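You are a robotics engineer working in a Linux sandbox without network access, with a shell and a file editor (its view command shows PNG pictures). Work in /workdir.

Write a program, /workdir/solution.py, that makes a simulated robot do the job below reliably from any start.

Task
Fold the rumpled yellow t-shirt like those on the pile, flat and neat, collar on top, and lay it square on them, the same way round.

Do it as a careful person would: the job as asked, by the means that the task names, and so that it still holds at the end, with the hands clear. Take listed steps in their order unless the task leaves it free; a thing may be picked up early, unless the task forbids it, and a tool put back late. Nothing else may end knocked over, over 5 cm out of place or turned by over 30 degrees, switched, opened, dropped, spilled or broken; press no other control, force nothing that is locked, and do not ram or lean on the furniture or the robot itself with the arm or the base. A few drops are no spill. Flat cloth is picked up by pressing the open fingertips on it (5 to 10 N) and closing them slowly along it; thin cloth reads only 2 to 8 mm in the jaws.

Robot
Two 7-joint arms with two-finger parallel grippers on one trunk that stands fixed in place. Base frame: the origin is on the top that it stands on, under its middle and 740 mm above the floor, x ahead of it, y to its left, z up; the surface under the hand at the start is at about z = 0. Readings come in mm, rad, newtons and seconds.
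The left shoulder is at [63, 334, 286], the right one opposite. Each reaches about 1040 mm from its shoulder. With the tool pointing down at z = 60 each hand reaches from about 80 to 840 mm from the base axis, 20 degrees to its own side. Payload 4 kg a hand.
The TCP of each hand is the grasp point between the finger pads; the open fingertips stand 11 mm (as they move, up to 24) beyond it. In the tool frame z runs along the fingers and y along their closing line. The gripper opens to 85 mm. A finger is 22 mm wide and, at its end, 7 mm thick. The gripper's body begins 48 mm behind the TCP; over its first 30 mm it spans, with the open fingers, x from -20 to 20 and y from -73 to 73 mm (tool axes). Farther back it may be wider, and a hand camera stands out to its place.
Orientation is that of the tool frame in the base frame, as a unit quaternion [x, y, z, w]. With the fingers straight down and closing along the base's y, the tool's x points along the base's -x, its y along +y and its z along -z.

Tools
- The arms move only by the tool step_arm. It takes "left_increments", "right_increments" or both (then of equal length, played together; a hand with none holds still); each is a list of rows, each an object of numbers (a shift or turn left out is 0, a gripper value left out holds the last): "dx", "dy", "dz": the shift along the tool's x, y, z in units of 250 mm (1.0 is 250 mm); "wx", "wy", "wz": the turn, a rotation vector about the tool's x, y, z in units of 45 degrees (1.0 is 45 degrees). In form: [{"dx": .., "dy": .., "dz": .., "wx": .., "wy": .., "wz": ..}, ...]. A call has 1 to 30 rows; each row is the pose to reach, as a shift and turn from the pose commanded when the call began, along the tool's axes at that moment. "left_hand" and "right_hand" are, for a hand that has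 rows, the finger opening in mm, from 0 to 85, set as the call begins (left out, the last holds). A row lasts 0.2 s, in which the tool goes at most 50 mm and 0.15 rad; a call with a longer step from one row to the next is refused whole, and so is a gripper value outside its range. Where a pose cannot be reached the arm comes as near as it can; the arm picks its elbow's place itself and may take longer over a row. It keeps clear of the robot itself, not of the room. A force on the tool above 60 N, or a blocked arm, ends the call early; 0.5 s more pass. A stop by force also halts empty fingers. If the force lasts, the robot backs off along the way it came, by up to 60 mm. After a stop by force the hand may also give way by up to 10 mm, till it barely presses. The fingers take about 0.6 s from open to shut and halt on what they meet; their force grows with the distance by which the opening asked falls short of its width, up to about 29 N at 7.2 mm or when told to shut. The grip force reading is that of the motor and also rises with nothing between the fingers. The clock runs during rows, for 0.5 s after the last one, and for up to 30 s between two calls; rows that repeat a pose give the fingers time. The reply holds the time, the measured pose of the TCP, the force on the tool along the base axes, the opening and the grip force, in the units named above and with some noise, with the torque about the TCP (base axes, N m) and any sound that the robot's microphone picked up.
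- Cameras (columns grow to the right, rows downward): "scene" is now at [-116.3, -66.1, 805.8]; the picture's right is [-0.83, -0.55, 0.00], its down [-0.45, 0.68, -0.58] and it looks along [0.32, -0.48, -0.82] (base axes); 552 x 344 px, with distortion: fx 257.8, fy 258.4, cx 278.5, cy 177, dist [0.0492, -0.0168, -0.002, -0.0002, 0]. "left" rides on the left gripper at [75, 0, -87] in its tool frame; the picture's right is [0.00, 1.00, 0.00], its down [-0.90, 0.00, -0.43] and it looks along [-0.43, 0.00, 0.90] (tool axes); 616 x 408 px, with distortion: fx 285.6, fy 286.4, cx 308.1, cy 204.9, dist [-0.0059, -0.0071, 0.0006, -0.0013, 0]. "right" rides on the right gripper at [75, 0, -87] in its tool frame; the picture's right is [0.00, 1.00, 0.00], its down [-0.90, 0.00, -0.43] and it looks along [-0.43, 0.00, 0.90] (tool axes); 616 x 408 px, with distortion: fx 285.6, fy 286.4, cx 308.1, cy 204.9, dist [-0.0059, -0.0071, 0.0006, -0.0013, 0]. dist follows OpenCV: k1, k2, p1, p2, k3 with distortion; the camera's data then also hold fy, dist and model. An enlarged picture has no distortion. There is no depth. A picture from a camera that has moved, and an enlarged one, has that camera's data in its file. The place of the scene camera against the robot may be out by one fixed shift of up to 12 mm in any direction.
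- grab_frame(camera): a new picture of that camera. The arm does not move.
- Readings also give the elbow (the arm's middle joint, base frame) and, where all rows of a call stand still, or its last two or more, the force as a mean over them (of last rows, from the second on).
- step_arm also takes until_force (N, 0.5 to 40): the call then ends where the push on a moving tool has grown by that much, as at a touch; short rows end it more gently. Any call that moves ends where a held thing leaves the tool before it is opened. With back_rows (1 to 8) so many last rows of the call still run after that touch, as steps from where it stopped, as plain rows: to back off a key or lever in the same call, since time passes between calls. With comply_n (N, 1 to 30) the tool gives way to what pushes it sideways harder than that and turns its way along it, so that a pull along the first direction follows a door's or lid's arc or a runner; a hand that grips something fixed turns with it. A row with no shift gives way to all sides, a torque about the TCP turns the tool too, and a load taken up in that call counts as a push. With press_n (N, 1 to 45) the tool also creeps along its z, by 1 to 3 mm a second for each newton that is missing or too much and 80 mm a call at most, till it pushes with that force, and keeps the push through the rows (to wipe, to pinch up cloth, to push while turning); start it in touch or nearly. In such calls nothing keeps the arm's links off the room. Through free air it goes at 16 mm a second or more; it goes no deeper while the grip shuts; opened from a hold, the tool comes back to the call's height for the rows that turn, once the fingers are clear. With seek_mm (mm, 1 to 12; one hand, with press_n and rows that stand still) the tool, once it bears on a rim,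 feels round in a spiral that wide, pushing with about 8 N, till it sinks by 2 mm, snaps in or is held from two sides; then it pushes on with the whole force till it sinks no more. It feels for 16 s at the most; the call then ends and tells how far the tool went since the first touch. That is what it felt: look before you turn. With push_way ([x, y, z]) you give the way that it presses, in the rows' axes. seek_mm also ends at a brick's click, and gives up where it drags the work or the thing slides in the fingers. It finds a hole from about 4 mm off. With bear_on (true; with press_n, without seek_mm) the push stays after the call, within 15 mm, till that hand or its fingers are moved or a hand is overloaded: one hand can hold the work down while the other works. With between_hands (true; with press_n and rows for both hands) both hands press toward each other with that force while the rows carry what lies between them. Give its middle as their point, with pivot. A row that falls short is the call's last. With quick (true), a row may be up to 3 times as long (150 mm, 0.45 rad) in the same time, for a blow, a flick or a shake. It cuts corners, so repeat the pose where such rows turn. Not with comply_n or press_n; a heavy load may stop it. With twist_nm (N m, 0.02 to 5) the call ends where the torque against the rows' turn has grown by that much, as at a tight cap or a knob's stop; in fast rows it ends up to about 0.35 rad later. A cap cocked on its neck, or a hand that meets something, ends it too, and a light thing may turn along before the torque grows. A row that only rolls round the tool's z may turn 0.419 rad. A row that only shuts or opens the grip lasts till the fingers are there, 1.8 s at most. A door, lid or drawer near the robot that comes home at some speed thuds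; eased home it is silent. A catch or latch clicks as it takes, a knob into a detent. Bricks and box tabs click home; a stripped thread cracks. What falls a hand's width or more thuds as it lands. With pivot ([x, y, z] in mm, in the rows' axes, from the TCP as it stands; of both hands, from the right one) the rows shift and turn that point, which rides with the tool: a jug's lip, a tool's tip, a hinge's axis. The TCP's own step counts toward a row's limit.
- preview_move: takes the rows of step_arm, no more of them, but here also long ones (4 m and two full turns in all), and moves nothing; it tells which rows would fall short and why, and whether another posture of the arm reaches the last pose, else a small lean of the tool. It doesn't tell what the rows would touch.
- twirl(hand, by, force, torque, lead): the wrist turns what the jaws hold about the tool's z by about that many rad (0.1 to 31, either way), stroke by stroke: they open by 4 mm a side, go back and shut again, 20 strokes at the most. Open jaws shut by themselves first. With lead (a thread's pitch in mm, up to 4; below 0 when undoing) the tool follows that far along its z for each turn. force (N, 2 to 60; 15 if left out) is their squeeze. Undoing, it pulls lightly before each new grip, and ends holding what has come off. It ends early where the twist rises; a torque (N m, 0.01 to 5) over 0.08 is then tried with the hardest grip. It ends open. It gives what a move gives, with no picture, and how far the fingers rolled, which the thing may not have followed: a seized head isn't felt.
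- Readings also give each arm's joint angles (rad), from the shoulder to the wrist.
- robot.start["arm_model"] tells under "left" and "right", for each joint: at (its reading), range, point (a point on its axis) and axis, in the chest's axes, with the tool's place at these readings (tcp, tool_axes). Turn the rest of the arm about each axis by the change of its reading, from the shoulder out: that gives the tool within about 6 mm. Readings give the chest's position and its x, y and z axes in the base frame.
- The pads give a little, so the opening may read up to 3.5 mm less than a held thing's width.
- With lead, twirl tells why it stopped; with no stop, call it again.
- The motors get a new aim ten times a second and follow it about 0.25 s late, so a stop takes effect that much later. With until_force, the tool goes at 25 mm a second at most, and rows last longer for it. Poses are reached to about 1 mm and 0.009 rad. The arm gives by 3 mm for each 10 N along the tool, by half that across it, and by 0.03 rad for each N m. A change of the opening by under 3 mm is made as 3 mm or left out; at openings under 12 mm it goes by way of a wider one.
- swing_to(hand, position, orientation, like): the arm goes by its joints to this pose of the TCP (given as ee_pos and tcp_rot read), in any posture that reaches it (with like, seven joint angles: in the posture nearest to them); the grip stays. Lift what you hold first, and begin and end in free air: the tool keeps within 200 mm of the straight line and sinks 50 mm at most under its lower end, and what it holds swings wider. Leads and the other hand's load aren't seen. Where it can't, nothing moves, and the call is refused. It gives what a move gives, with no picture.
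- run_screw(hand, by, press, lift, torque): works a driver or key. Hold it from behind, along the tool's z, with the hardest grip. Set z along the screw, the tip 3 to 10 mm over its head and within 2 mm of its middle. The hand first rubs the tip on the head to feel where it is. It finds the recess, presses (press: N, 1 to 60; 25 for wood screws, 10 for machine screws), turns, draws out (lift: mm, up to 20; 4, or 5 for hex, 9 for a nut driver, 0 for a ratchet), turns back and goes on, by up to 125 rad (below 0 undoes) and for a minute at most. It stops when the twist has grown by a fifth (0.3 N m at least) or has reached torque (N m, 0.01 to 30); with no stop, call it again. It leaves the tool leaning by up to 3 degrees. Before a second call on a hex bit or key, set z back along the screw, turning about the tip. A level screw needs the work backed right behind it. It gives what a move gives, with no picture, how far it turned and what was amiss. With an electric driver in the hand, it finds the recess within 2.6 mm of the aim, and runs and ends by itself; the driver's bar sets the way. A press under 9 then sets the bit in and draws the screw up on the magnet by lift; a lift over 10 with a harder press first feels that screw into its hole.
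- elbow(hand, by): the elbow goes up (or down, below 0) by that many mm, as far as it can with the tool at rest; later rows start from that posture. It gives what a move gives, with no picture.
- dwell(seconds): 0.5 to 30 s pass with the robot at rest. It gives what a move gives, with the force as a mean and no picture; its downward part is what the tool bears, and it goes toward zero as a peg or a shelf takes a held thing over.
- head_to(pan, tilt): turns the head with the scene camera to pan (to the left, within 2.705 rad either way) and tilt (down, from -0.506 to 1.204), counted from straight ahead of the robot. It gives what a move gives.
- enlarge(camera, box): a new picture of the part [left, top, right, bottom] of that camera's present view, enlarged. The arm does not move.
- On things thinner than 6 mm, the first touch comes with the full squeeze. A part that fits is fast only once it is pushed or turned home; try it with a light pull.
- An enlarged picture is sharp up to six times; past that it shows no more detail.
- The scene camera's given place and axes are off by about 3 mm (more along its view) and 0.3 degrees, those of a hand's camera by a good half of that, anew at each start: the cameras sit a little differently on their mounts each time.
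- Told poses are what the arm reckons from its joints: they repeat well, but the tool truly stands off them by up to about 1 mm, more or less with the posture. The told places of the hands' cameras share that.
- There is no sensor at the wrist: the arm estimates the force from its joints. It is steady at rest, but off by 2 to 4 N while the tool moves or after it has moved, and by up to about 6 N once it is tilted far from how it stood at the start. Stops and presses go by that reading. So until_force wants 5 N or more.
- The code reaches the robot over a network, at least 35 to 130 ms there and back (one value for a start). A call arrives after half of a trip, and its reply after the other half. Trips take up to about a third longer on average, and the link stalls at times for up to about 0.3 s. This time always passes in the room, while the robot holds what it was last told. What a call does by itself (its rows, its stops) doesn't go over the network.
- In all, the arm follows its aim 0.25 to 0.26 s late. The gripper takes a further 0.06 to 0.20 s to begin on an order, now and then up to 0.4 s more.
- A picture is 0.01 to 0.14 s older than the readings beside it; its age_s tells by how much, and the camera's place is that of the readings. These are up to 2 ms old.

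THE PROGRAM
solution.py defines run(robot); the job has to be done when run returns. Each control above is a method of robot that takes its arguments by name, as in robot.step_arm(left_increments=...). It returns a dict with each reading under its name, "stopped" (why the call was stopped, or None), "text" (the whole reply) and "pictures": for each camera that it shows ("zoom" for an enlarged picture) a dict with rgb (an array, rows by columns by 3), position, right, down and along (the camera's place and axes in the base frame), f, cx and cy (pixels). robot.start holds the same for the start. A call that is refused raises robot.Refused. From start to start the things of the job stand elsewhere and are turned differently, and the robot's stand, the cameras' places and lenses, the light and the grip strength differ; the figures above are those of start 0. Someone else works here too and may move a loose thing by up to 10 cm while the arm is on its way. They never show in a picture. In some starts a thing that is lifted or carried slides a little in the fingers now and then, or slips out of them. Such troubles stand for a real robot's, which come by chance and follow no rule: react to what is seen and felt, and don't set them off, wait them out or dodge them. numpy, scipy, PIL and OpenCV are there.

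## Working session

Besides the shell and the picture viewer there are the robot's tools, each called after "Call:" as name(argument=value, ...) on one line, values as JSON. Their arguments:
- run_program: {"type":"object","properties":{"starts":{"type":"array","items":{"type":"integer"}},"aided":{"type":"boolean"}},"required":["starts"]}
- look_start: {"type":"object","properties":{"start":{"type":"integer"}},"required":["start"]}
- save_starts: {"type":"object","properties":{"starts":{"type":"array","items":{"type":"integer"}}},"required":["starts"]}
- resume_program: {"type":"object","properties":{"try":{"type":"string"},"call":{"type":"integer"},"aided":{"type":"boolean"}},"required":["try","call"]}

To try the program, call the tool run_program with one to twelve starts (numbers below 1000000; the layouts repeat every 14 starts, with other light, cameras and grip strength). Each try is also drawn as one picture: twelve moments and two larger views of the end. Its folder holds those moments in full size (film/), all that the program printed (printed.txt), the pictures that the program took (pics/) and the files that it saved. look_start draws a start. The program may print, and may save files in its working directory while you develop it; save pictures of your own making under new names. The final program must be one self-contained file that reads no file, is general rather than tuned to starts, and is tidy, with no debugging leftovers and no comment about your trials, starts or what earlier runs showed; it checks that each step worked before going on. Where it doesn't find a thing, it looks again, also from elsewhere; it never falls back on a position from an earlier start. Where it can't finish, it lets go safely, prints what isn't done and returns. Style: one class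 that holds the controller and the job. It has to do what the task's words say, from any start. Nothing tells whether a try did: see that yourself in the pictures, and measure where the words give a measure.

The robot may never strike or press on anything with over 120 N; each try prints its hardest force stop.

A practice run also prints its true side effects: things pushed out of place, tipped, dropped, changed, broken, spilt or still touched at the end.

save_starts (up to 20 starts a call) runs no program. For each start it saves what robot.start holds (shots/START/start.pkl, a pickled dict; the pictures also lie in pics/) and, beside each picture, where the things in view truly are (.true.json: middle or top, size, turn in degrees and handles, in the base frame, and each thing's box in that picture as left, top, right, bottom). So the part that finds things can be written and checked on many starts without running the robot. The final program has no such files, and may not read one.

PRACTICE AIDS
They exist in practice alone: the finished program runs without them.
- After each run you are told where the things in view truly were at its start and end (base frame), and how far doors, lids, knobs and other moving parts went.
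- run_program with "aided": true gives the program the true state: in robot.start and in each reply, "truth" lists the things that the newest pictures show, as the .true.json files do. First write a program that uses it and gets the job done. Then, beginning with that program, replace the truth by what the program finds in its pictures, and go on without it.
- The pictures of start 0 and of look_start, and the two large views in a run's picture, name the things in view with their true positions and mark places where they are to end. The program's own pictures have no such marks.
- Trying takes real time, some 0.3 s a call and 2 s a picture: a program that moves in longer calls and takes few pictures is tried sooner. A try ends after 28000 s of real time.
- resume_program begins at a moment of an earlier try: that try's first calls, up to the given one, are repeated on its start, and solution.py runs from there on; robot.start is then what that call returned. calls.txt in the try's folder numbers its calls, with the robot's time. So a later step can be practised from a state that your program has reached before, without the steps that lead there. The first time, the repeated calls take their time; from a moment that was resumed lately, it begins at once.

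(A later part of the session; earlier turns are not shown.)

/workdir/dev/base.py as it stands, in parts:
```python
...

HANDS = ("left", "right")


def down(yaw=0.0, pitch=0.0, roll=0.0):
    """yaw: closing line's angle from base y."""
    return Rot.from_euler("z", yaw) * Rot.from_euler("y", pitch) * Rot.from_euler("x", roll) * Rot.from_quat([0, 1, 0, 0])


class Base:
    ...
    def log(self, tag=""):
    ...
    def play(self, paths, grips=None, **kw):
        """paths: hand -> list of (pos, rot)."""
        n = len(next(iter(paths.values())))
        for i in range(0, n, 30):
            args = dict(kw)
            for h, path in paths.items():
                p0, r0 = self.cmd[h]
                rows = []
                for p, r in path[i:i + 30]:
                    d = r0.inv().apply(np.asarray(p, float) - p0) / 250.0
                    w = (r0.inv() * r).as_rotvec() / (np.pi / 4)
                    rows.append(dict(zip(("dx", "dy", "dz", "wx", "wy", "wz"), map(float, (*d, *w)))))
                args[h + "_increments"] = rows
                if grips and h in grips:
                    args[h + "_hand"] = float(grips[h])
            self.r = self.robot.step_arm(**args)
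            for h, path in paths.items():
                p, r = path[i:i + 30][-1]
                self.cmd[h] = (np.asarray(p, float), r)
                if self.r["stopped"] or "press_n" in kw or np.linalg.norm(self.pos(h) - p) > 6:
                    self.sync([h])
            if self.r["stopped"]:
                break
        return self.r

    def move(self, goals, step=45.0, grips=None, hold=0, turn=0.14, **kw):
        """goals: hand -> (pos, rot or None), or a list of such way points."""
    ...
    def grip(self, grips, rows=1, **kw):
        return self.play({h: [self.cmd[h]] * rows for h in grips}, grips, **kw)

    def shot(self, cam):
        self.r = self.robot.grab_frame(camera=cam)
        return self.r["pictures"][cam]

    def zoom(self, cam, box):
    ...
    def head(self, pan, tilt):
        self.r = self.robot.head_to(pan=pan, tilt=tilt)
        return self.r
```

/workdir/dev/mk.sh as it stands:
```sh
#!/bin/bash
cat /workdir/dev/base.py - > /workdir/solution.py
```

View /workdir/runs/003_start0/film.png

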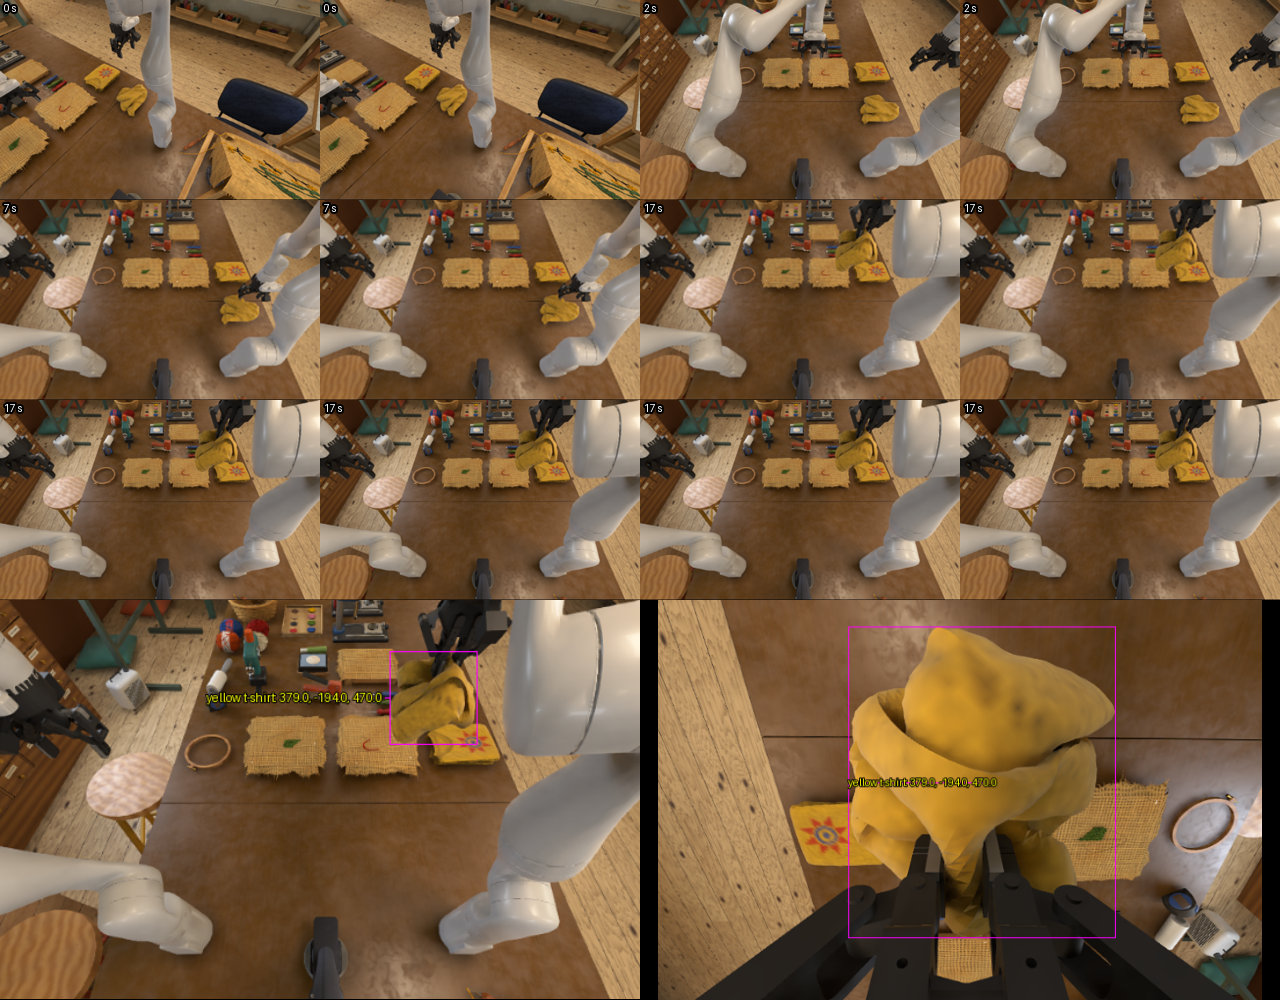

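View /workdir/runs/003_start0/pics/001_zoom.png

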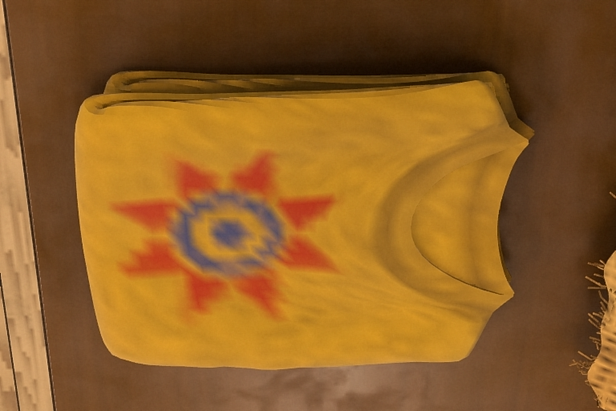

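View /workdir/runs/003_start0/pics/002_zoom.png

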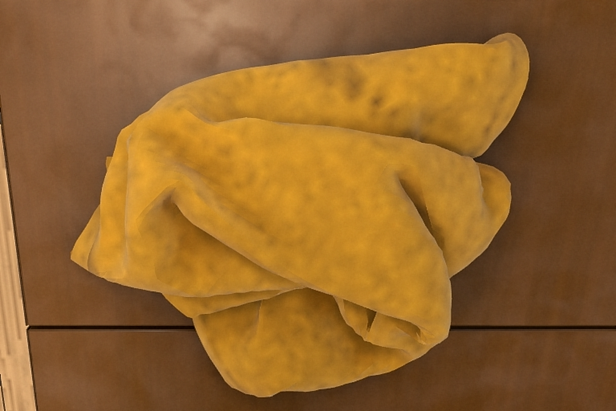

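```bash
cd /workdir/runs/003_start0; ls -l --time-style=full-iso . pics film | cut -c30-; python3 -c "import mujoco; print(mujoco.__version__)"; python3 - <<'EOF'
import importlib.metadata as m
print(sorted((d.metadata['Name'], d.version) for d in m.distributions()))
EOF
```

```text
157 1970-01-01 00:00:00.000000000 +0000 calls.txt
096 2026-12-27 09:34:43.515840618 +0000 film
074 1970-01-01 00:00:00.000000000 +0000 film.png
096 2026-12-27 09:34:13.410007396 +0000 pics
188 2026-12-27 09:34:13.419841969 +0000 printed.txt
815 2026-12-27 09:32:32.300994052 +0000 solution.py



52 1970-01-01 00:00:00.000000000 +0000 00_0s.png
52 1970-01-01 00:00:00.000000000 +0000 01_0s.png
89 1970-01-01 00:00:00.000000000 +0000 02_2s.png
89 1970-01-01 00:00:00.000000000 +0000 03_2s.png
86 1970-01-01 00:00:00.000000000 +0000 04_7s.png
86 1970-01-01 00:00:00.000000000 +0000 05_7s.png
59 1970-01-01 00:00:00.000000000 +0000 06_17s.png
59 1970-01-01 00:00:00.000000000 +0000 07_17s.png
68 1970-01-01 00:00:00.000000000 +0000 08_17s.png
68 1970-01-01 00:00:00.000000000 +0000 09_17s.png
04 1970-01-01 00:00:00.000000000 +0000 10_17s.png
04 1970-01-01 00:00:00.000000000 +0000 11_17s.png



74 1970-01-01 00:00:00.000000000 +0000 000_left.json
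45 1970-01-01 00:00:00.000000000 +0000 000_left.png
75 1970-01-01 00:00:00.000000000 +0000 000_right.json
42 1970-01-01 00:00:00.000000000 +0000 000_right.png
76 1970-01-01 00:00:00.000000000 +0000 000_scene.json
99 1970-01-01 00:00:00.000000000 +0000 000_scene.png
96 1970-01-01 00:00:00.000000000 +0000 001_zoom.json
26 1970-01-01 00:00:00.000000000 +0000 001_zoom.png
95 1970-01-01 00:00:00.000000000 +0000 002_zoom.json
29 1970-01-01 00:00:00.000000000 +0000 002_zoom.png
71 1970-01-01 00:00:00.000000000 +0000 004_scene.json
97 1970-01-01 00:00:00.000000000 +0000 004_scene.png
71 1970-01-01 00:00:00.000000000 +0000 011_scene.json
95 1970-01-01 00:00:00.000000000 +0000 011_scene.png
3.10.0
[('PyOpenGL', '3.1.10'), ('absl-py', '2.2.2'), ('etils', '1.12.0'), ('fsspec', '2024.12.0'), ('glfw', '2.10.0'), ('importlib_resources', '6.4.4'), ('mujoco', '3.10.0'), ('numpy', '2.3.5'), ('opencv-python-headless', '4.12.0.88'), ('pillow', '12.3.0'), ('scipy', '1.16.1'), ('typing_extensions', '4.15.0'), ('zipp', '3.21.0')]
```

```bash
cd /workdir && python3 - <<'EOF'
s=open('dev/base.py').read()
s=s.replace('''        self.r = self.robot.grab_frame(camera=cam)
        return self.r["pictures"][cam]''','''        r = self.robot.grab_frame(camera=cam)
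        self.r = {**self.r, **r}
        return r["pictures"][cam]''')
s=s.replace('''            if self.r["stopped"]:
                break
        return self.r''','''            note = [l for l in self.r["text"].split("\\n") if not l.startswith(("left", "right", "time", "chest", "head"))]
            if note:
                print("   note:", note)
            if self.r["stopped"]:
                break
        return self.r''')
s+='''
    def truth(self, name="yellow t-shirt"):
        t = self.r["truth"]
        t = t["things"] if isinstance(t, dict) else t
        return next(o for o in t if o["name"] == name)

    def pose(self, h, p, line=None, tilt=0.0):
        """Tool at p; closing line along the direction angle `line`; camera away from the shoulder."""
        p = np.asarray(p, float)
        s = SHOULDER[h]
        phi = np.arctan2(p[1] - s[1], p[0] - s[0])
        yaw = phi + np.pi
        if line is not None:
            yaw += (line - np.pi / 2 - yaw + np.pi / 2) % np.pi - np.pi / 2
        lean = Rot.from_rotvec(tilt * np.array([np.sin(phi), -np.cos(phi), 0]))
        return p, lean * down(yaw)

    def unwind(self, h, p):
        """way points that turn the wrist counter-clockwise to the camera-outward pose."""
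        p0, r0 = self.cmd[h]
        p1, r1 = self.pose(h, p)
        a = (r1 * r0.inv()).as_rotvec()[2] % (2 * np.pi)
        return [(p0 + (p1 - p0) * k / 2, Rot.from_rotvec([0, 0, a * k / 2]) * r0) for k in (1, 2)]

    def pinch(self, pts, width=35, press=7):
        """pts: hand -> (xy, line angle)"""
        self.move({h: self.pose(h, [*xy, 90], a) for h, (xy, a) in pts.items()}, grips={h: width for h in pts}, step=120, turn=0.4, quick=True)
        self.move({h: ([*xy, 27], None) for h, (xy, a) in pts.items()}, step=30)
        self.log("near")
        self.grip({h: width for h in pts}, rows=3, press_n=press)
        self.log("pressed")
        self.grip({h: 0 for h in pts}, rows=3, press_n=press)
        self.log("shut")
'''
s=s.replace('HANDS = ("left", "right")','HANDS = ("left", "right")\nSHOULDER = {"left": np.array([60, 330, 286.0]), "right": np.array([60, -330, 286.0])}')
open('dev/base.py','w').write(s)
EOF
dev/mk.sh <<'EOF'

def run(robot):
    b = Base(robot)
    t = b.truth()
    c = np.array(t["centre"][:2])
    A = c[1] < 0
    h, o = ("right", "left") if A else ("left", "right")
    sg = 1 if A else -1
    b.move({h: b.unwind(h, [c[0], c[1], 350]), o: b.unwind(o, [330, 420 * sg, 450])}, step=120, turn=0.4, quick=True)
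    b.head(0.0 if A else 0.4, 1.0)
    b.shot("scene"); b.shot(h)
    n = np.array(t["neck"][:2])
    u = (n - c) / np.linalg.norm(n - c)
    tip = n - 12 * u
    if robot.start["right_ee_pos"][0] != 378.3 and A:
        tip = np.array(t["corners"][0][:2]); u = (tip - c) / np.linalg.norm(tip - c); tip = tip - 20 * u
    b.pinch({h: (tip, np.arctan2(u[1], u[0]) + np.pi / 2)})
    b.move({h: [([*tip, 300], None)]})
    b.log("up")
    b.shot("scene")
    b.move({h: b.pose(h, [330, 0, 700] if A else [450, 200, 700], tilt=1.2)})
    b.log("high")
    b.shot("scene")
    b.head(0.0 if A else 0.4, 0.7)
    b.shot("scene")
    b.log("high")
EOF
```

```text
(no output)
```

Call:
run_program(starts=[0,2,4,8], aided=true)

```text
start 0: the program ran to its end; ended at 23 s after 14 calls; force stops 0; side effects: none; picture: runs/004_start0/film.png
truly, at the start (base frame, mm): yellow t-shirt middle [379.0, -457.0, 26.0], its own corners (two of the hem, then the upper outer ends) [[362.0, -449.0, 1.0], [391.0, -510.0, 1.0], [409.0, -547.0, 5.0], [321.0, -378.0, 1.0]], the middle of its top edge [369.0, -572.0, 1.0], 24% lying open; heart practice frame middle [681.0, -187.0, 25.0], turned 90.0 degrees; leaf practice frame middle [678.0, 139.0, 25.0], turned 90.0 degrees; folded yellow t-shirt middle [682.0, -485.0, 31.0], turned 1.0 degrees
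truly, at the end (base frame, mm): yellow t-shirt middle [379.0, -459.0, 24.0], its own corners (two of the hem, then the upper outer ends) [[362.0, -449.0, 1.0], [391.0, -510.0, 1.0], [409.0, -547.0, 4.0], [321.0, -378.0, 1.0]], the middle of its top edge [372.0, -584.0, 4.0], 25% lying open
': 0.24, 'neck': [368.0, -576.0, 1.0]}
[9.9] pressed | l p=[330. 420. 450.] F=[0.2, 0.6, 0.5] w=85.1 g=0.1 | r p=[ 370. -560.   29.] F=[0.3, 0.4, 6.6] w=35.6 g=0.2 stop: None
     truth {'centre': [379.0, -459.0, 23.0], 'corners': [[284.0, -359.0, 5.0], [338.0, -563.0, 2.0], [487.0, -503.0, 5.0], [454.0, -392.0, 26.0]], 'top_z': 68.0, 'own_corners': [[362.0, -449.0, 1.0], [391.0, -509.0, 1.0], [409.0, -547.0, 1.0], [321.0, -378.0, 1.0]], 'lies_open': 0.24, 'neck': [368.0, -576.0, 1.0]}
[15.9] shut | l p=[330. 420. 450.] F=[0.3, 0.6, 0.4] w=85.1 g=0.0 | r p=[ 370. -560.   30.] F=[1.8, 0.3, 7.5] w=8.8 g=3.6 stop: None
     truth {'centre': [379.0, -460.0, 22.0], 'corners': [[282.0, -360.0, 4.0], [378.0, -591.0, 3.0], [487.0, -503.0, 5.0], [454.0, -391.0, 26.0]], 'top_z': 68.0, 'own_corners': [[362.0, -449.0, 1.0], [391.0, -509.0, 1.0], [408.0, -547.0, 2.0], [321.0, -378.0, 1.0]], 'lies_open': 0.23, 'neck': [375.0, -576.0, 1.0]}
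   note: ['stopped in row 4 (right hand): the held thing left the tool; the commanded pose is now the measured one']
[17.2] up | l p=[330. 419. 450.] F=[0.3, 0.5, 0.5] w=85.1 g=0.0 | r p=[ 370. -560.  174.] F=[1.3, 0.0, 1.2] w=0.0 g=6.8 stop: stopped in row 4 (right hand): the held thing left the tool; the commanded pose is now the measured one
     truth {'centre': [379.0, -459.0, 24.0], 'corners': [[282.0, -359.0, 2.0], [352.0, -578.0, 18.0], [487.0, -503.0, 6.0], [448.0, -386.0, 33.0]], 'top_z': 69.0, 'own_corners': [[362.0, -449.0, 1.0], [391.0, -510.0, 1.0], [409.0, -547.0, 4.0], [321.0, -378.0, 1.0]], 'lies_open': 0.25, 'neck': [372.0, -584.0, 4.0]}
[22.0] high | l p=[330. 419. 450.] F=[0.8, 0.3, 0.4] w=85.1 g=0.0 | r p=[329.   0. 701.] F=[-2.9, 0.9, 1.3] w=0.0 g=6.2 stop: None
     truth {'centre': [379.0, -459.0, 24.0], 'corners': [[282.0, -359.0, 2.0], [352.0, -578.0, 18.0], [487.0, -503.0, 6.0], [448.0, -386.0, 33.0]], 'top_z': 69.0, 'own_corners': [[362.0, -449.0, 1.0], [391.0, -510.0, 1.0], [409.0, -547.0, 4.0], [321.0, -378.0, 1.0]], 'lies_open': 0.25, 'neck': [372.0, -584.0, 4.0]}
[23.3] high | l p=[330. 419. 450.] F=[0.8, 0.3, 0.6] w=85.1 g=0.0 | r p=[329.  -0. 700.] F=[-3.6, 0.6, 0.7] w=0.0 g=6.1 stop: None
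     truth {'centre': [379.0, -459.0, 24.0], 'corners': [[282.0, -359.0, 2.0], [352.0, -578.0, 18.0], [487.0, -503.0, 6.0], [448.0, -386.0, 33.0]], 'top_z': 69.0, 'own_corners': [[362.0, -449.0, 1.0], [391.0, -510.0, 1.0], [409.0, -547.0, 4.0], [321.0, -378.0, 1.0]], 'lies_open': 0.25, 'neck': [372.0, -584.0, 4.0]}

start 2: the program ran to its end; ended at 13 s after 14 calls; force stops 0; side effects: none; picture: runs/004_start2/film.png
truly, at the start (base frame, mm): yellow t-shirt middle [574.0, 393.0, 26.0], its own corners (two of the hem, then the upper outer ends) [[567.0, 375.0, 1.0], [625.0, 408.0, 1.0], [661.0, 430.0, 5.0], [500.0, 327.0, 1.0]], the middle of its top edge [689.0, 392.0, 1.0], 24% lying open; heart practice frame middle [387.0, 681.0, 25.0], turned 180.0 degrees; maple punch needle middle [581.0, -86.0, 11.0], turned 155.0 degrees; folded yellow t-shirt middle [685.0, 681.0, 31.0], turned 91.0 degrees; yarn ball middle [505.0, -252.0, 34.0], turned -150.0 degrees; folded yellow t-shirt middle [674.0, 689.0, 10.0], turned 89.0 degrees
truly, at the end (base frame, mm): yellow t-shirt middle [574.0, 393.0, 26.0], its own corners (two of the hem, then the upper outer ends) [[567.0, 375.0, 1.0], [625.0, 408.0, 1.0], [661.0, 430.0, 5.0], [500.0, 327.0, 1.0]], the middle of its top edge [689.0, 392.0, 1.0], 24% lying open; heart practice frame middle [387.0, 681.0, 25.0], turned 180.0 degrees; yarn ball middle [505.0, -252.0, 34.0], turned -150.0 degrees; folded yellow t-shirt middle [685.0, 681.0, 31.0], turned 91.0 degrees; folded yellow t-shirt middle [674.0, 689.0, 10.0], turned 89.0 degrees; maple punch needle middle [581.0, -86.0, 11.0], turned 155.0 degrees
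 [574.0, 393.0, 26.0], 'corners': [[482.0, 294.0, 7.0], [683.0, 358.0, 8.0], [611.0, 504.0, 5.0], [496.0, 456.0, 31.0]], 'top_z': 73.0, 'own_corners': [[567.0, 375.0, 1.0], [625.0, 408.0, 1.0], [661.0, 430.0, 5.0], [500.0, 327.0, 1.0]], 'lies_open': 0.24, 'neck': [689.0, 392.0, 1.0]}
[7.9] pressed | l p=[526. 474. 284.] F=[-0.7, -3.8, 0.4] w=35.6 g=0.1 | r p=[ 357. -143.  339.] F=[2.0, 1.0, -3.2] w=85.2 g=0.1 stop: None
     truth {'centre': [574.0, 393.0, 26.0], 'corners': [[482.0, 294.0, 7.0], [683.0, 358.0, 8.0], [611.0, 504.0, 5.0], [496.0, 456.0, 31.0]], 'top_z': 73.0, 'own_corners': [[567.0, 375.0, 1.0], [625.0, 408.0, 1.0], [661.0, 430.0, 5.0], [500.0, 327.0, 1.0]], 'lies_open': 0.24, 'neck': [689.0, 392.0, 1.0]}
[9.4] shut | l p=[526. 474. 277.] F=[-0.6, -3.2, -0.8] w=0.0 g=18.6 | r p=[ 357. -143.  339.] F=[1.8, 0.9, -3.2] w=85.2 g=0.0 stop: None
     truth {'centre': [574.0, 393.0, 26.0], 'corners': [[482.0, 294.0, 7.0], [683.0, 358.0, 8.0], [611.0, 504.0, 5.0], [496.0, 456.0, 31.0]], 'top_z': 73.0, 'own_corners': [[567.0, 375.0, 1.0], [625.0, 408.0, 1.0], [661.0, 430.0, 5.0], [500.0, 327.0, 1.0]], 'lies_open': 0.24, 'neck': [689.0, 392.0, 1.0]}
[10.2] up | l p=[534. 470. 277.] F=[0.8, -0.9, -2.1] w=0.0 g=18.1 | r p=[ 357. -143.  339.] F=[1.9, 0.9, -3.3] w=85.2 g=0.1 stop: None
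     truth {'centre': [574.0, 393.0, 26.0], 'corners': [[482.0, 294.0, 7.0], [683.0, 358.0, 8.0], [611.0, 504.0, 5.0], [496.0, 456.0, 31.0]], 'top_z': 73.0, 'own_corners': [[567.0, 375.0, 1.0], [625.0, 408.0, 1.0], [661.0, 430.0, 5.0], [500.0, 327.0, 1.0]], 'lies_open': 0.24, 'neck': [689.0, 392.0, 1.0]}
[11.1] high | l p=[533. 468. 280.] F=[0.7, -1.2, -2.6] w=0.0 g=18.2 | r p=[ 357. -143.  339.] F=[1.9, 1.0, -3.3] w=85.2 g=0.2 stop: None
     truth {'centre': [574.0, 393.0, 26.0], 'corners': [[482.0, 294.0, 7.0], [683.0, 358.0, 8.0], [611.0, 504.0, 5.0], [496.0, 456.0, 31.0]], 'top_z': 73.0, 'own_corners': [[567.0, 375.0, 1.0], [625.0, 408.0, 1.0], [661.0, 430.0, 5.0], [500.0, 327.0, 1.0]], 'lies_open': 0.24, 'neck': [689.0, 392.0, 1.0]}
[12.4] high | l p=[533. 468. 280.] F=[0.8, -1.2, -2.5] w=0.0 g=19.0 | r p=[ 357. -143.  339.] F=[1.9, 0.9, -3.1] w=85.2 g=0.1 stop: None
     truth {'centre': [574.0, 393.0, 26.0], 'corners': [[482.0, 294.0, 7.0], [683.0, 358.0, 8.0], [611.0, 504.0, 5.0], [496.0, 456.0, 31.0]], 'top_z': 73.0, 'own_corners': [[567.0, 375.0, 1.0], [625.0, 408.0, 1.0], [661.0, 430.0, 5.0], [500.0, 327.0, 1.0]], 'lies_open': 0.24, 'neck': [689.0, 392.0, 1.0]}

start 4: the program ran to its end; ended at 22 s after 14 calls; force stops 0; side effects: none; picture: runs/004_start4/film.png
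truly, at the start (base frame, mm): yellow t-shirt middle [324.0, -465.0, 26.0], its own corners (two of the hem, then the upper outer ends) [[307.0, -457.0, 1.0], [334.0, -518.0, 1.0], [352.0, -556.0, 5.0], [266.0, -385.0, 1.0]], the middle of its top edge [311.0, -580.0, 1.0], 24% lying open; heart practice frame middle [581.0, -187.0, 25.0], turned 90.0 degrees; leaf practice frame middle [578.0, 139.0, 25.0], turned 90.0 degrees; folded yellow t-shirt middle [582.0, -485.0, 31.0], turned 1.0 degrees; folded yellow t-shirt middle [589.0, -474.0, 10.0], turned -1.0 degrees
truly, at the end (base frame, mm): yellow t-shirt middle [324.0, -465.0, 26.0], its own corners (two of the hem, then the upper outer ends) [[307.0, -457.0, 1.0], [334.0, -518.0, 1.0], [352.0, -556.0, 5.0], [266.0, -385.0, 1.0]], the middle of its top edge [311.0, -580.0, 1.0], 24% lying open
278.0, -570.0, 8.0], [430.0, -513.0, 5.0], [394.0, -394.0, 31.0]], 'top_z': 73.0, 'own_corners': [[307.0, -457.0, 1.0], [334.0, -518.0, 1.0], [352.0, -556.0, 5.0], [266.0, -385.0, 1.0]], 'lies_open': 0.24, 'neck': [311.0, -580.0, 1.0]}
[13.1] pressed | l p=[330. 420. 450.] F=[1.1, -0.7, -1.0] w=85.3 g=0.1 | r p=[ 255. -384.   90.] F=[-0.3, -1.0, 1.6] w=35.6 g=0.1 stop: None
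     truth {'centre': [324.0, -465.0, 26.0], 'corners': [[235.0, -364.0, 7.0], [278.0, -570.0, 8.0], [430.0, -513.0, 5.0], [394.0, -394.0, 31.0]], 'top_z': 73.0, 'own_corners': [[307.0, -457.0, 1.0], [334.0, -518.0, 1.0], [352.0, -556.0, 5.0], [266.0, -385.0, 1.0]], 'lies_open': 0.24, 'neck': [311.0, -580.0, 1.0]}
[14.6] shut | l p=[330. 420. 450.] F=[1.0, -0.7, -1.1] w=85.3 g=0.1 | r p=[ 256. -385.   88.] F=[-0.3, -1.1, 1.1] w=0.0 g=24.2 stop: None
     truth {'centre': [324.0, -465.0, 26.0], 'corners': [[235.0, -364.0, 7.0], [278.0, -570.0, 8.0], [430.0, -513.0, 5.0], [394.0, -394.0, 31.0]], 'top_z': 73.0, 'own_corners': [[307.0, -457.0, 1.0], [334.0, -518.0, 1.0], [352.0, -556.0, 5.0], [266.0, -385.0, 1.0]], 'lies_open': 0.24, 'neck': [311.0, -580.0, 1.0]}
[16.2] up | l p=[330. 420. 450.] F=[0.9, -0.6, -0.8] w=85.3 g=0.1 | r p=[ 248. -379.  299.] F=[0.7, -0.6, 0.5] w=0.0 g=24.0 stop: None
     truth {'centre': [324.0, -465.0, 26.0], 'corners': [[235.0, -364.0, 7.0], [278.0, -570.0, 8.0], [430.0, -513.0, 5.0], [394.0, -394.0, 31.0]], 'top_z': 73.0, 'own_corners': [[307.0, -457.0, 1.0], [334.0, -518.0, 1.0], [352.0, -556.0, 5.0], [266.0, -385.0, 1.0]], 'lies_open': 0.24, 'neck': [311.0, -580.0, 1.0]}
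[20.1] high | l p=[330. 421. 450.] F=[1.2, -0.7, -0.8] w=85.3 g=0.2 | r p=[328.  -0. 700.] F=[-3.0, 1.5, -2.3] w=0.0 g=24.0 stop: None
     truth {'centre': [324.0, -465.0, 26.0], 'corners': [[235.0, -364.0, 7.0], [278.0, -570.0, 8.0], [430.0, -513.0, 5.0], [394.0, -394.0, 31.0]], 'top_z': 73.0, 'own_corners': [[307.0, -457.0, 1.0], [334.0, -518.0, 1.0], [352.0, -556.0, 5.0], [266.0, -385.0, 1.0]], 'lies_open': 0.24, 'neck': [311.0, -580.0, 1.0]}
[21.4] high | l p=[330. 420. 450.] F=[1.3, -0.8, -0.8] w=85.3 g=0.1 | r p=[328.  -0. 700.] F=[-2.9, 1.6, -2.5] w=0.0 g=24.2 stop: None
     truth {'centre': [324.0, -465.0, 26.0], 'corners': [[235.0, -364.0, 7.0], [278.0, -570.0, 8.0], [430.0, -513.0, 5.0], [394.0, -394.0, 31.0]], 'top_z': 73.0, 'own_corners': [[307.0, -457.0, 1.0], [334.0, -518.0, 1.0], [352.0, -556.0, 5.0], [266.0, -385.0, 1.0]], 'lies_open': 0.24, 'neck': [311.0, -580.0, 1.0]}

start 8: the program ran to its end; ended at 22 s after 14 calls; force stops 0; side effects: print tee is still touched; picture: runs/004_start8/film.png
truly, at the start (base frame, mm): yellow t-shirt middle [404.0, -424.0, 26.0], its own corners (two of the hem, then the upper outer ends) [[386.0, -417.0, 1.0], [420.0, -475.0, 1.0], [442.0, -511.0, 5.0], [339.0, -350.0, 1.0]], the middle of its top edge [404.0, -539.0, 1.0], 24% lying open; heart practice frame middle [681.0, -186.0, 25.0], turned 90.0 degrees; folded yellow t-shirt middle [682.0, -485.0, 31.0], turned 1.0 degrees; folded yellow t-shirt middle [689.0, -474.0, 10.0], turned -1.0 degrees; leaf practice frame middle [678.0, 140.0, 25.0], turned 90.0 degrees
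truly, at the end (base frame, mm): yellow t-shirt middle [372.0, 30.0, 503.0], its own corners (two of the hem, then the upper outer ends) [[298.0, -7.0, 453.0], [381.0, 99.0, 296.0], [426.0, 29.0, 298.0], [355.0, 21.0, 693.0]], the middle of its top edge [333.0, -23.0, 508.0], 12% lying open
 -533.0, 7.0], [515.0, -460.0, 5.0], [467.0, -346.0, 31.0]], 'top_z': 71.0, 'own_corners': [[386.0, -417.0, 1.0], [420.0, -475.0, 1.0], [442.0, -511.0, 6.0], [335.0, -351.0, 1.0]], 'lies_open': 0.25, 'neck': [403.0, -539.0, 2.0]}
[9.2] pressed | l p=[330. 420. 450.] F=[0.8, -0.5, 0.4] w=85.1 g=0.0 | r p=[ 321. -346.   27.] F=[-0.7, 0.5, 6.0] w=34.7 g=0.5 stop: None
     truth {'centre': [403.0, -423.0, 24.0], 'corners': [[301.0, -338.0, 1.0], [369.0, -533.0, 7.0], [515.0, -460.0, 5.0], [467.0, -346.0, 31.0]], 'top_z': 71.0, 'own_corners': [[386.0, -417.0, 1.0], [420.0, -475.0, 1.0], [442.0, -511.0, 5.0], [335.0, -351.0, 1.0]], 'lies_open': 0.25, 'neck': [403.0, -539.0, 2.0]}
[15.2] shut | l p=[330. 420. 450.] F=[0.7, -0.6, 0.4] w=85.1 g=0.1 | r p=[ 322. -345.   28.] F=[1.7, 3.2, 7.2] w=6.9 g=3.6 stop: None
     truth {'centre': [403.0, -423.0, 24.0], 'corners': [[304.0, -328.0, 16.0], [383.0, -541.0, 2.0], [515.0, -460.0, 5.0], [467.0, -346.0, 31.0]], 'top_z': 71.0, 'own_corners': [[386.0, -417.0, 1.0], [420.0, -475.0, 1.0], [441.0, -511.0, 6.0], [329.0, -360.0, 0.0]], 'lies_open': 0.24, 'neck': [401.0, -536.0, 1.0]}
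[17.2] up | l p=[330. 420. 450.] F=[0.8, -0.6, 0.4] w=85.1 g=0.0 | r p=[ 320. -346.  298.] F=[0.2, 1.9, -1.5] w=4.4 g=25.9 stop: None
     truth {'centre': [363.0, -386.0, 102.0], 'corners': [[306.0, -327.0, 284.0], [309.0, -459.0, 6.0], [471.0, -417.0, 6.0], [450.0, -328.0, 69.0]], 'top_z': 291.0, 'own_corners': [[322.0, -337.0, 7.0], [388.0, -432.0, 1.0], [411.0, -464.0, 9.0], [321.0, -357.0, 268.0]], 'lies_open': 0.15, 'neck': [296.0, -394.0, 76.0]}
[20.7] high | l p=[330. 420. 450.] F=[0.8, -0.4, 0.2] w=85.1 g=0.1 | r p=[334.  -0. 699.] F=[-1.3, 2.1, -0.6] w=3.9 g=25.8 stop: None
     truth {'centre': [367.0, 46.0, 504.0], 'corners': [[319.0, -39.0, 460.0], [379.0, -19.0, 511.0], [434.0, 90.0, 321.0], [317.0, 141.0, 379.0]], 'top_z': 715.0, 'own_corners': [[294.0, 10.0, 452.0], [372.0, 133.0, 303.0], [414.0, 59.0, 298.0], [356.0, 21.0, 694.0]], 'lies_open': 0.12, 'neck': [328.0, -10.0, 507.0]}
[22.1] high | l p=[330. 420. 450.] F=[0.7, -0.6, 0.3] w=85.1 g=0.2 | r p=[333.  -0. 699.] F=[-1.8, 1.5, -1.1] w=3.9 g=25.6 stop: None
     truth {'centre': [372.0, 32.0, 503.0], 'corners': [[328.0, -51.0, 460.0], [380.0, -48.0, 408.0], [441.0, 67.0, 319.0], [323.0, 116.0, 371.0]], 'top_z': 715.0, 'own_corners': [[298.0, -5.0, 452.0], [382.0, 102.0, 296.0], [425.0, 32.0, 298.0], [355.0, 21.0, 693.0]], 'lies_open': 0.12, 'neck': [333.0, -22.0, 507.0]}
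```

```bash
cd /workdir; ls -ld --time-style=full-iso runs/*/solution.py runs/*/printed.txt
```

```text
-rw-r--r-- 1 agent agent 5188 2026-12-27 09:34:13.419841969 +0000 runs/003_start0/printed.txt
-rw-r--r-- 1 agent agent 4815 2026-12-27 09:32:32.300994052 +0000 runs/003_start0/solution.py
-rw-r--r-- 1 agent agent 2912 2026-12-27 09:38:32.179830349 +0000 runs/004_start0/printed.txt
-rw-r--r-- 1 agent agent 6809 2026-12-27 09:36:57.248425485 +0000 runs/004_start0/solution.py
-rw-r--r-- 1 agent agent 2658 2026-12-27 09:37:15.191833806 +0000 runs/004_start2/printed.txt
-rw-r--r-- 1 agent agent 6809 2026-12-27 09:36:58.253219200 +0000 runs/004_start2/solution.py
-rw-r--r-- 1 agent agent 2718 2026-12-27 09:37:22.323833486 +0000 runs/004_start4/printed.txt
-rw-r--r-- 1 agent agent 6809 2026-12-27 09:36:56.221847921 +0000 runs/004_start4/solution.py
-rw-r--r-- 1 agent agent 2720 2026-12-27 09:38:45.531829749 +0000 runs/004_start8/printed.txt
-rw-r--r-- 1 agent agent 6809 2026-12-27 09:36:57.328087825 +0000 runs/004_start8/solution.py
```

```bash
cd /workdir/runs; for s in 0 2 4; do grep -v truth 004_start$s/printed.txt | cut -c1-400; cat 004_start$s/calls.txt | tr '\n' ';'; echo; done
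```

```text
[8.8] near | l p=[330. 420. 450.] F=[0.2, 0.7, 0.5] w=85.1 g=0.2 | r p=[ 370. -560.   29.] F=[-0.6, -0.6, 6.7] w=35.6 g=0.6 stop: None
[9.9] pressed | l p=[330. 420. 450.] F=[0.2, 0.6, 0.5] w=85.1 g=0.1 | r p=[ 370. -560.   29.] F=[0.3, 0.4, 6.6] w=35.6 g=0.2 stop: None
[15.9] shut | l p=[330. 420. 450.] F=[0.3, 0.6, 0.4] w=85.1 g=0.0 | r p=[ 370. -560.   30.] F=[1.8, 0.3, 7.5] w=8.8 g=3.6 stop: None
   note: ['stopped in row 4 (right hand): the held thing left the tool; the commanded pose is now the measured one']
[17.2] up | l p=[330. 419. 450.] F=[0.3, 0.5, 0.5] w=85.1 g=0.0 | r p=[ 370. -560.  174.] F=[1.3, 0.0, 1.2] w=0.0 g=6.8 stop: stopped in row 4 (right hand): the held thing left the tool; the commanded pose is now the measured one
[22.0] high | l p=[330. 419. 450.] F=[0.8, 0.3, 0.4] w=85.1 g=0.0 | r p=[329.   0. 701.] F=[-2.9, 0.9, 1.3] w=0.0 g=6.2 stop: None
[23.3] high | l p=[330. 419. 450.] F=[0.8, 0.3, 0.6] w=85.1 g=0.0 | r p=[329.  -0. 700.] F=[-3.6, 0.6, 0.7] w=0.0 g=6.1 stop: None
1 4.0 s step_arm;2 5.7 s head_to;3 5.7 s grab_frame;4 5.8 s grab_frame;5 7.6 s step_arm;6 8.8 s step_arm;7 9.9 s step_arm;8 15.9 s step_arm;9 17.2 s step_arm;10 17.2 s grab_frame;11 22.0 s step_arm;12 22.0 s grab_frame;13 23.3 s head_to;14 23.3 s grab_frame;
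[6.7] near | l p=[526. 474. 293.] F=[-0.5, -2.8, -0.2] w=35.6 g=0.1 | r p=[ 357. -143.  339.] F=[1.9, 1.1, -3.2] w=85.2 g=0.2 stop: None
[7.9] pressed | l p=[526. 474. 284.] F=[-0.7, -3.8, 0.4] w=35.6 g=0.1 | r p=[ 357. -143.  339.] F=[2.0, 1.0, -3.2] w=85.2 g=0.1 stop: None
[9.4] shut | l p=[526. 474. 277.] F=[-0.6, -3.2, -0.8] w=0.0 g=18.6 | r p=[ 357. -143.  339.] F=[1.8, 0.9, -3.2] w=85.2 g=0.0 stop: None
[10.2] up | l p=[534. 470. 277.] F=[0.8, -0.9, -2.1] w=0.0 g=18.1 | r p=[ 357. -143.  339.] F=[1.9, 0.9, -3.3] w=85.2 g=0.1 stop: None
[11.1] high | l p=[533. 468. 280.] F=[0.7, -1.2, -2.6] w=0.0 g=18.2 | r p=[ 357. -143.  339.] F=[1.9, 1.0, -3.3] w=85.2 g=0.2 stop: None
[12.4] high | l p=[533. 468. 280.] F=[0.8, -1.2, -2.5] w=0.0 g=19.0 | r p=[ 357. -143.  339.] F=[1.9, 0.9, -3.1] w=85.2 g=0.1 stop: None
1 3.0 s step_arm;2 4.3 s head_to;3 4.3 s grab_frame;4 4.4 s grab_frame;5 5.7 s step_arm;6 6.7 s step_arm;7 7.9 s step_arm;8 9.4 s step_arm;9 10.2 s step_arm;10 10.3 s grab_frame;11 11.1 s step_arm;12 11.1 s grab_frame;13 12.4 s head_to;14 12.5 s grab_frame;
[11.9] near | l p=[330. 420. 450.] F=[1.1, -0.7, -0.8] w=85.3 g=0.1 | r p=[ 254. -384.   92.] F=[-0.4, -0.4, 2.8] w=35.6 g=0.1 stop: None
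[13.1] pressed | l p=[330. 420. 450.] F=[1.1, -0.7, -1.0] w=85.3 g=0.1 | r p=[ 255. -384.   90.] F=[-0.3, -1.0, 1.6] w=35.6 g=0.1 stop: None
[14.6] shut | l p=[330. 420. 450.] F=[1.0, -0.7, -1.1] w=85.3 g=0.1 | r p=[ 256. -385.   88.] F=[-0.3, -1.1, 1.1] w=0.0 g=24.2 stop: None
[16.2] up | l p=[330. 420. 450.] F=[0.9, -0.6, -0.8] w=85.3 g=0.1 | r p=[ 248. -379.  299.] F=[0.7, -0.6, 0.5] w=0.0 g=24.0 stop: None
[20.1] high | l p=[330. 421. 450.] F=[1.2, -0.7, -0.8] w=85.3 g=0.2 | r p=[328.  -0. 700.] F=[-3.0, 1.5, -2.3] w=0.0 g=24.0 stop: None
[21.4] high | l p=[330. 420. 450.] F=[1.3, -0.8, -0.8] w=85.3 g=0.1 | r p=[328.  -0. 700.] F=[-2.9, 1.6, -2.5] w=0.0 g=24.2 stop: None
1 3.4 s step_arm;2 4.9 s head_to;3 4.9 s grab_frame;4 5.0 s grab_frame;5 7.8 s step_arm;6 11.9 s step_arm;7 13.1 s step_arm;8 14.6 s step_arm;9 16.2 s step_arm;10 16.3 s grab_frame;11 20.1 s step_arm;12 20.1 s grab_frame;13 21.4 s head_to;14 21.5 s grab_frame;
```

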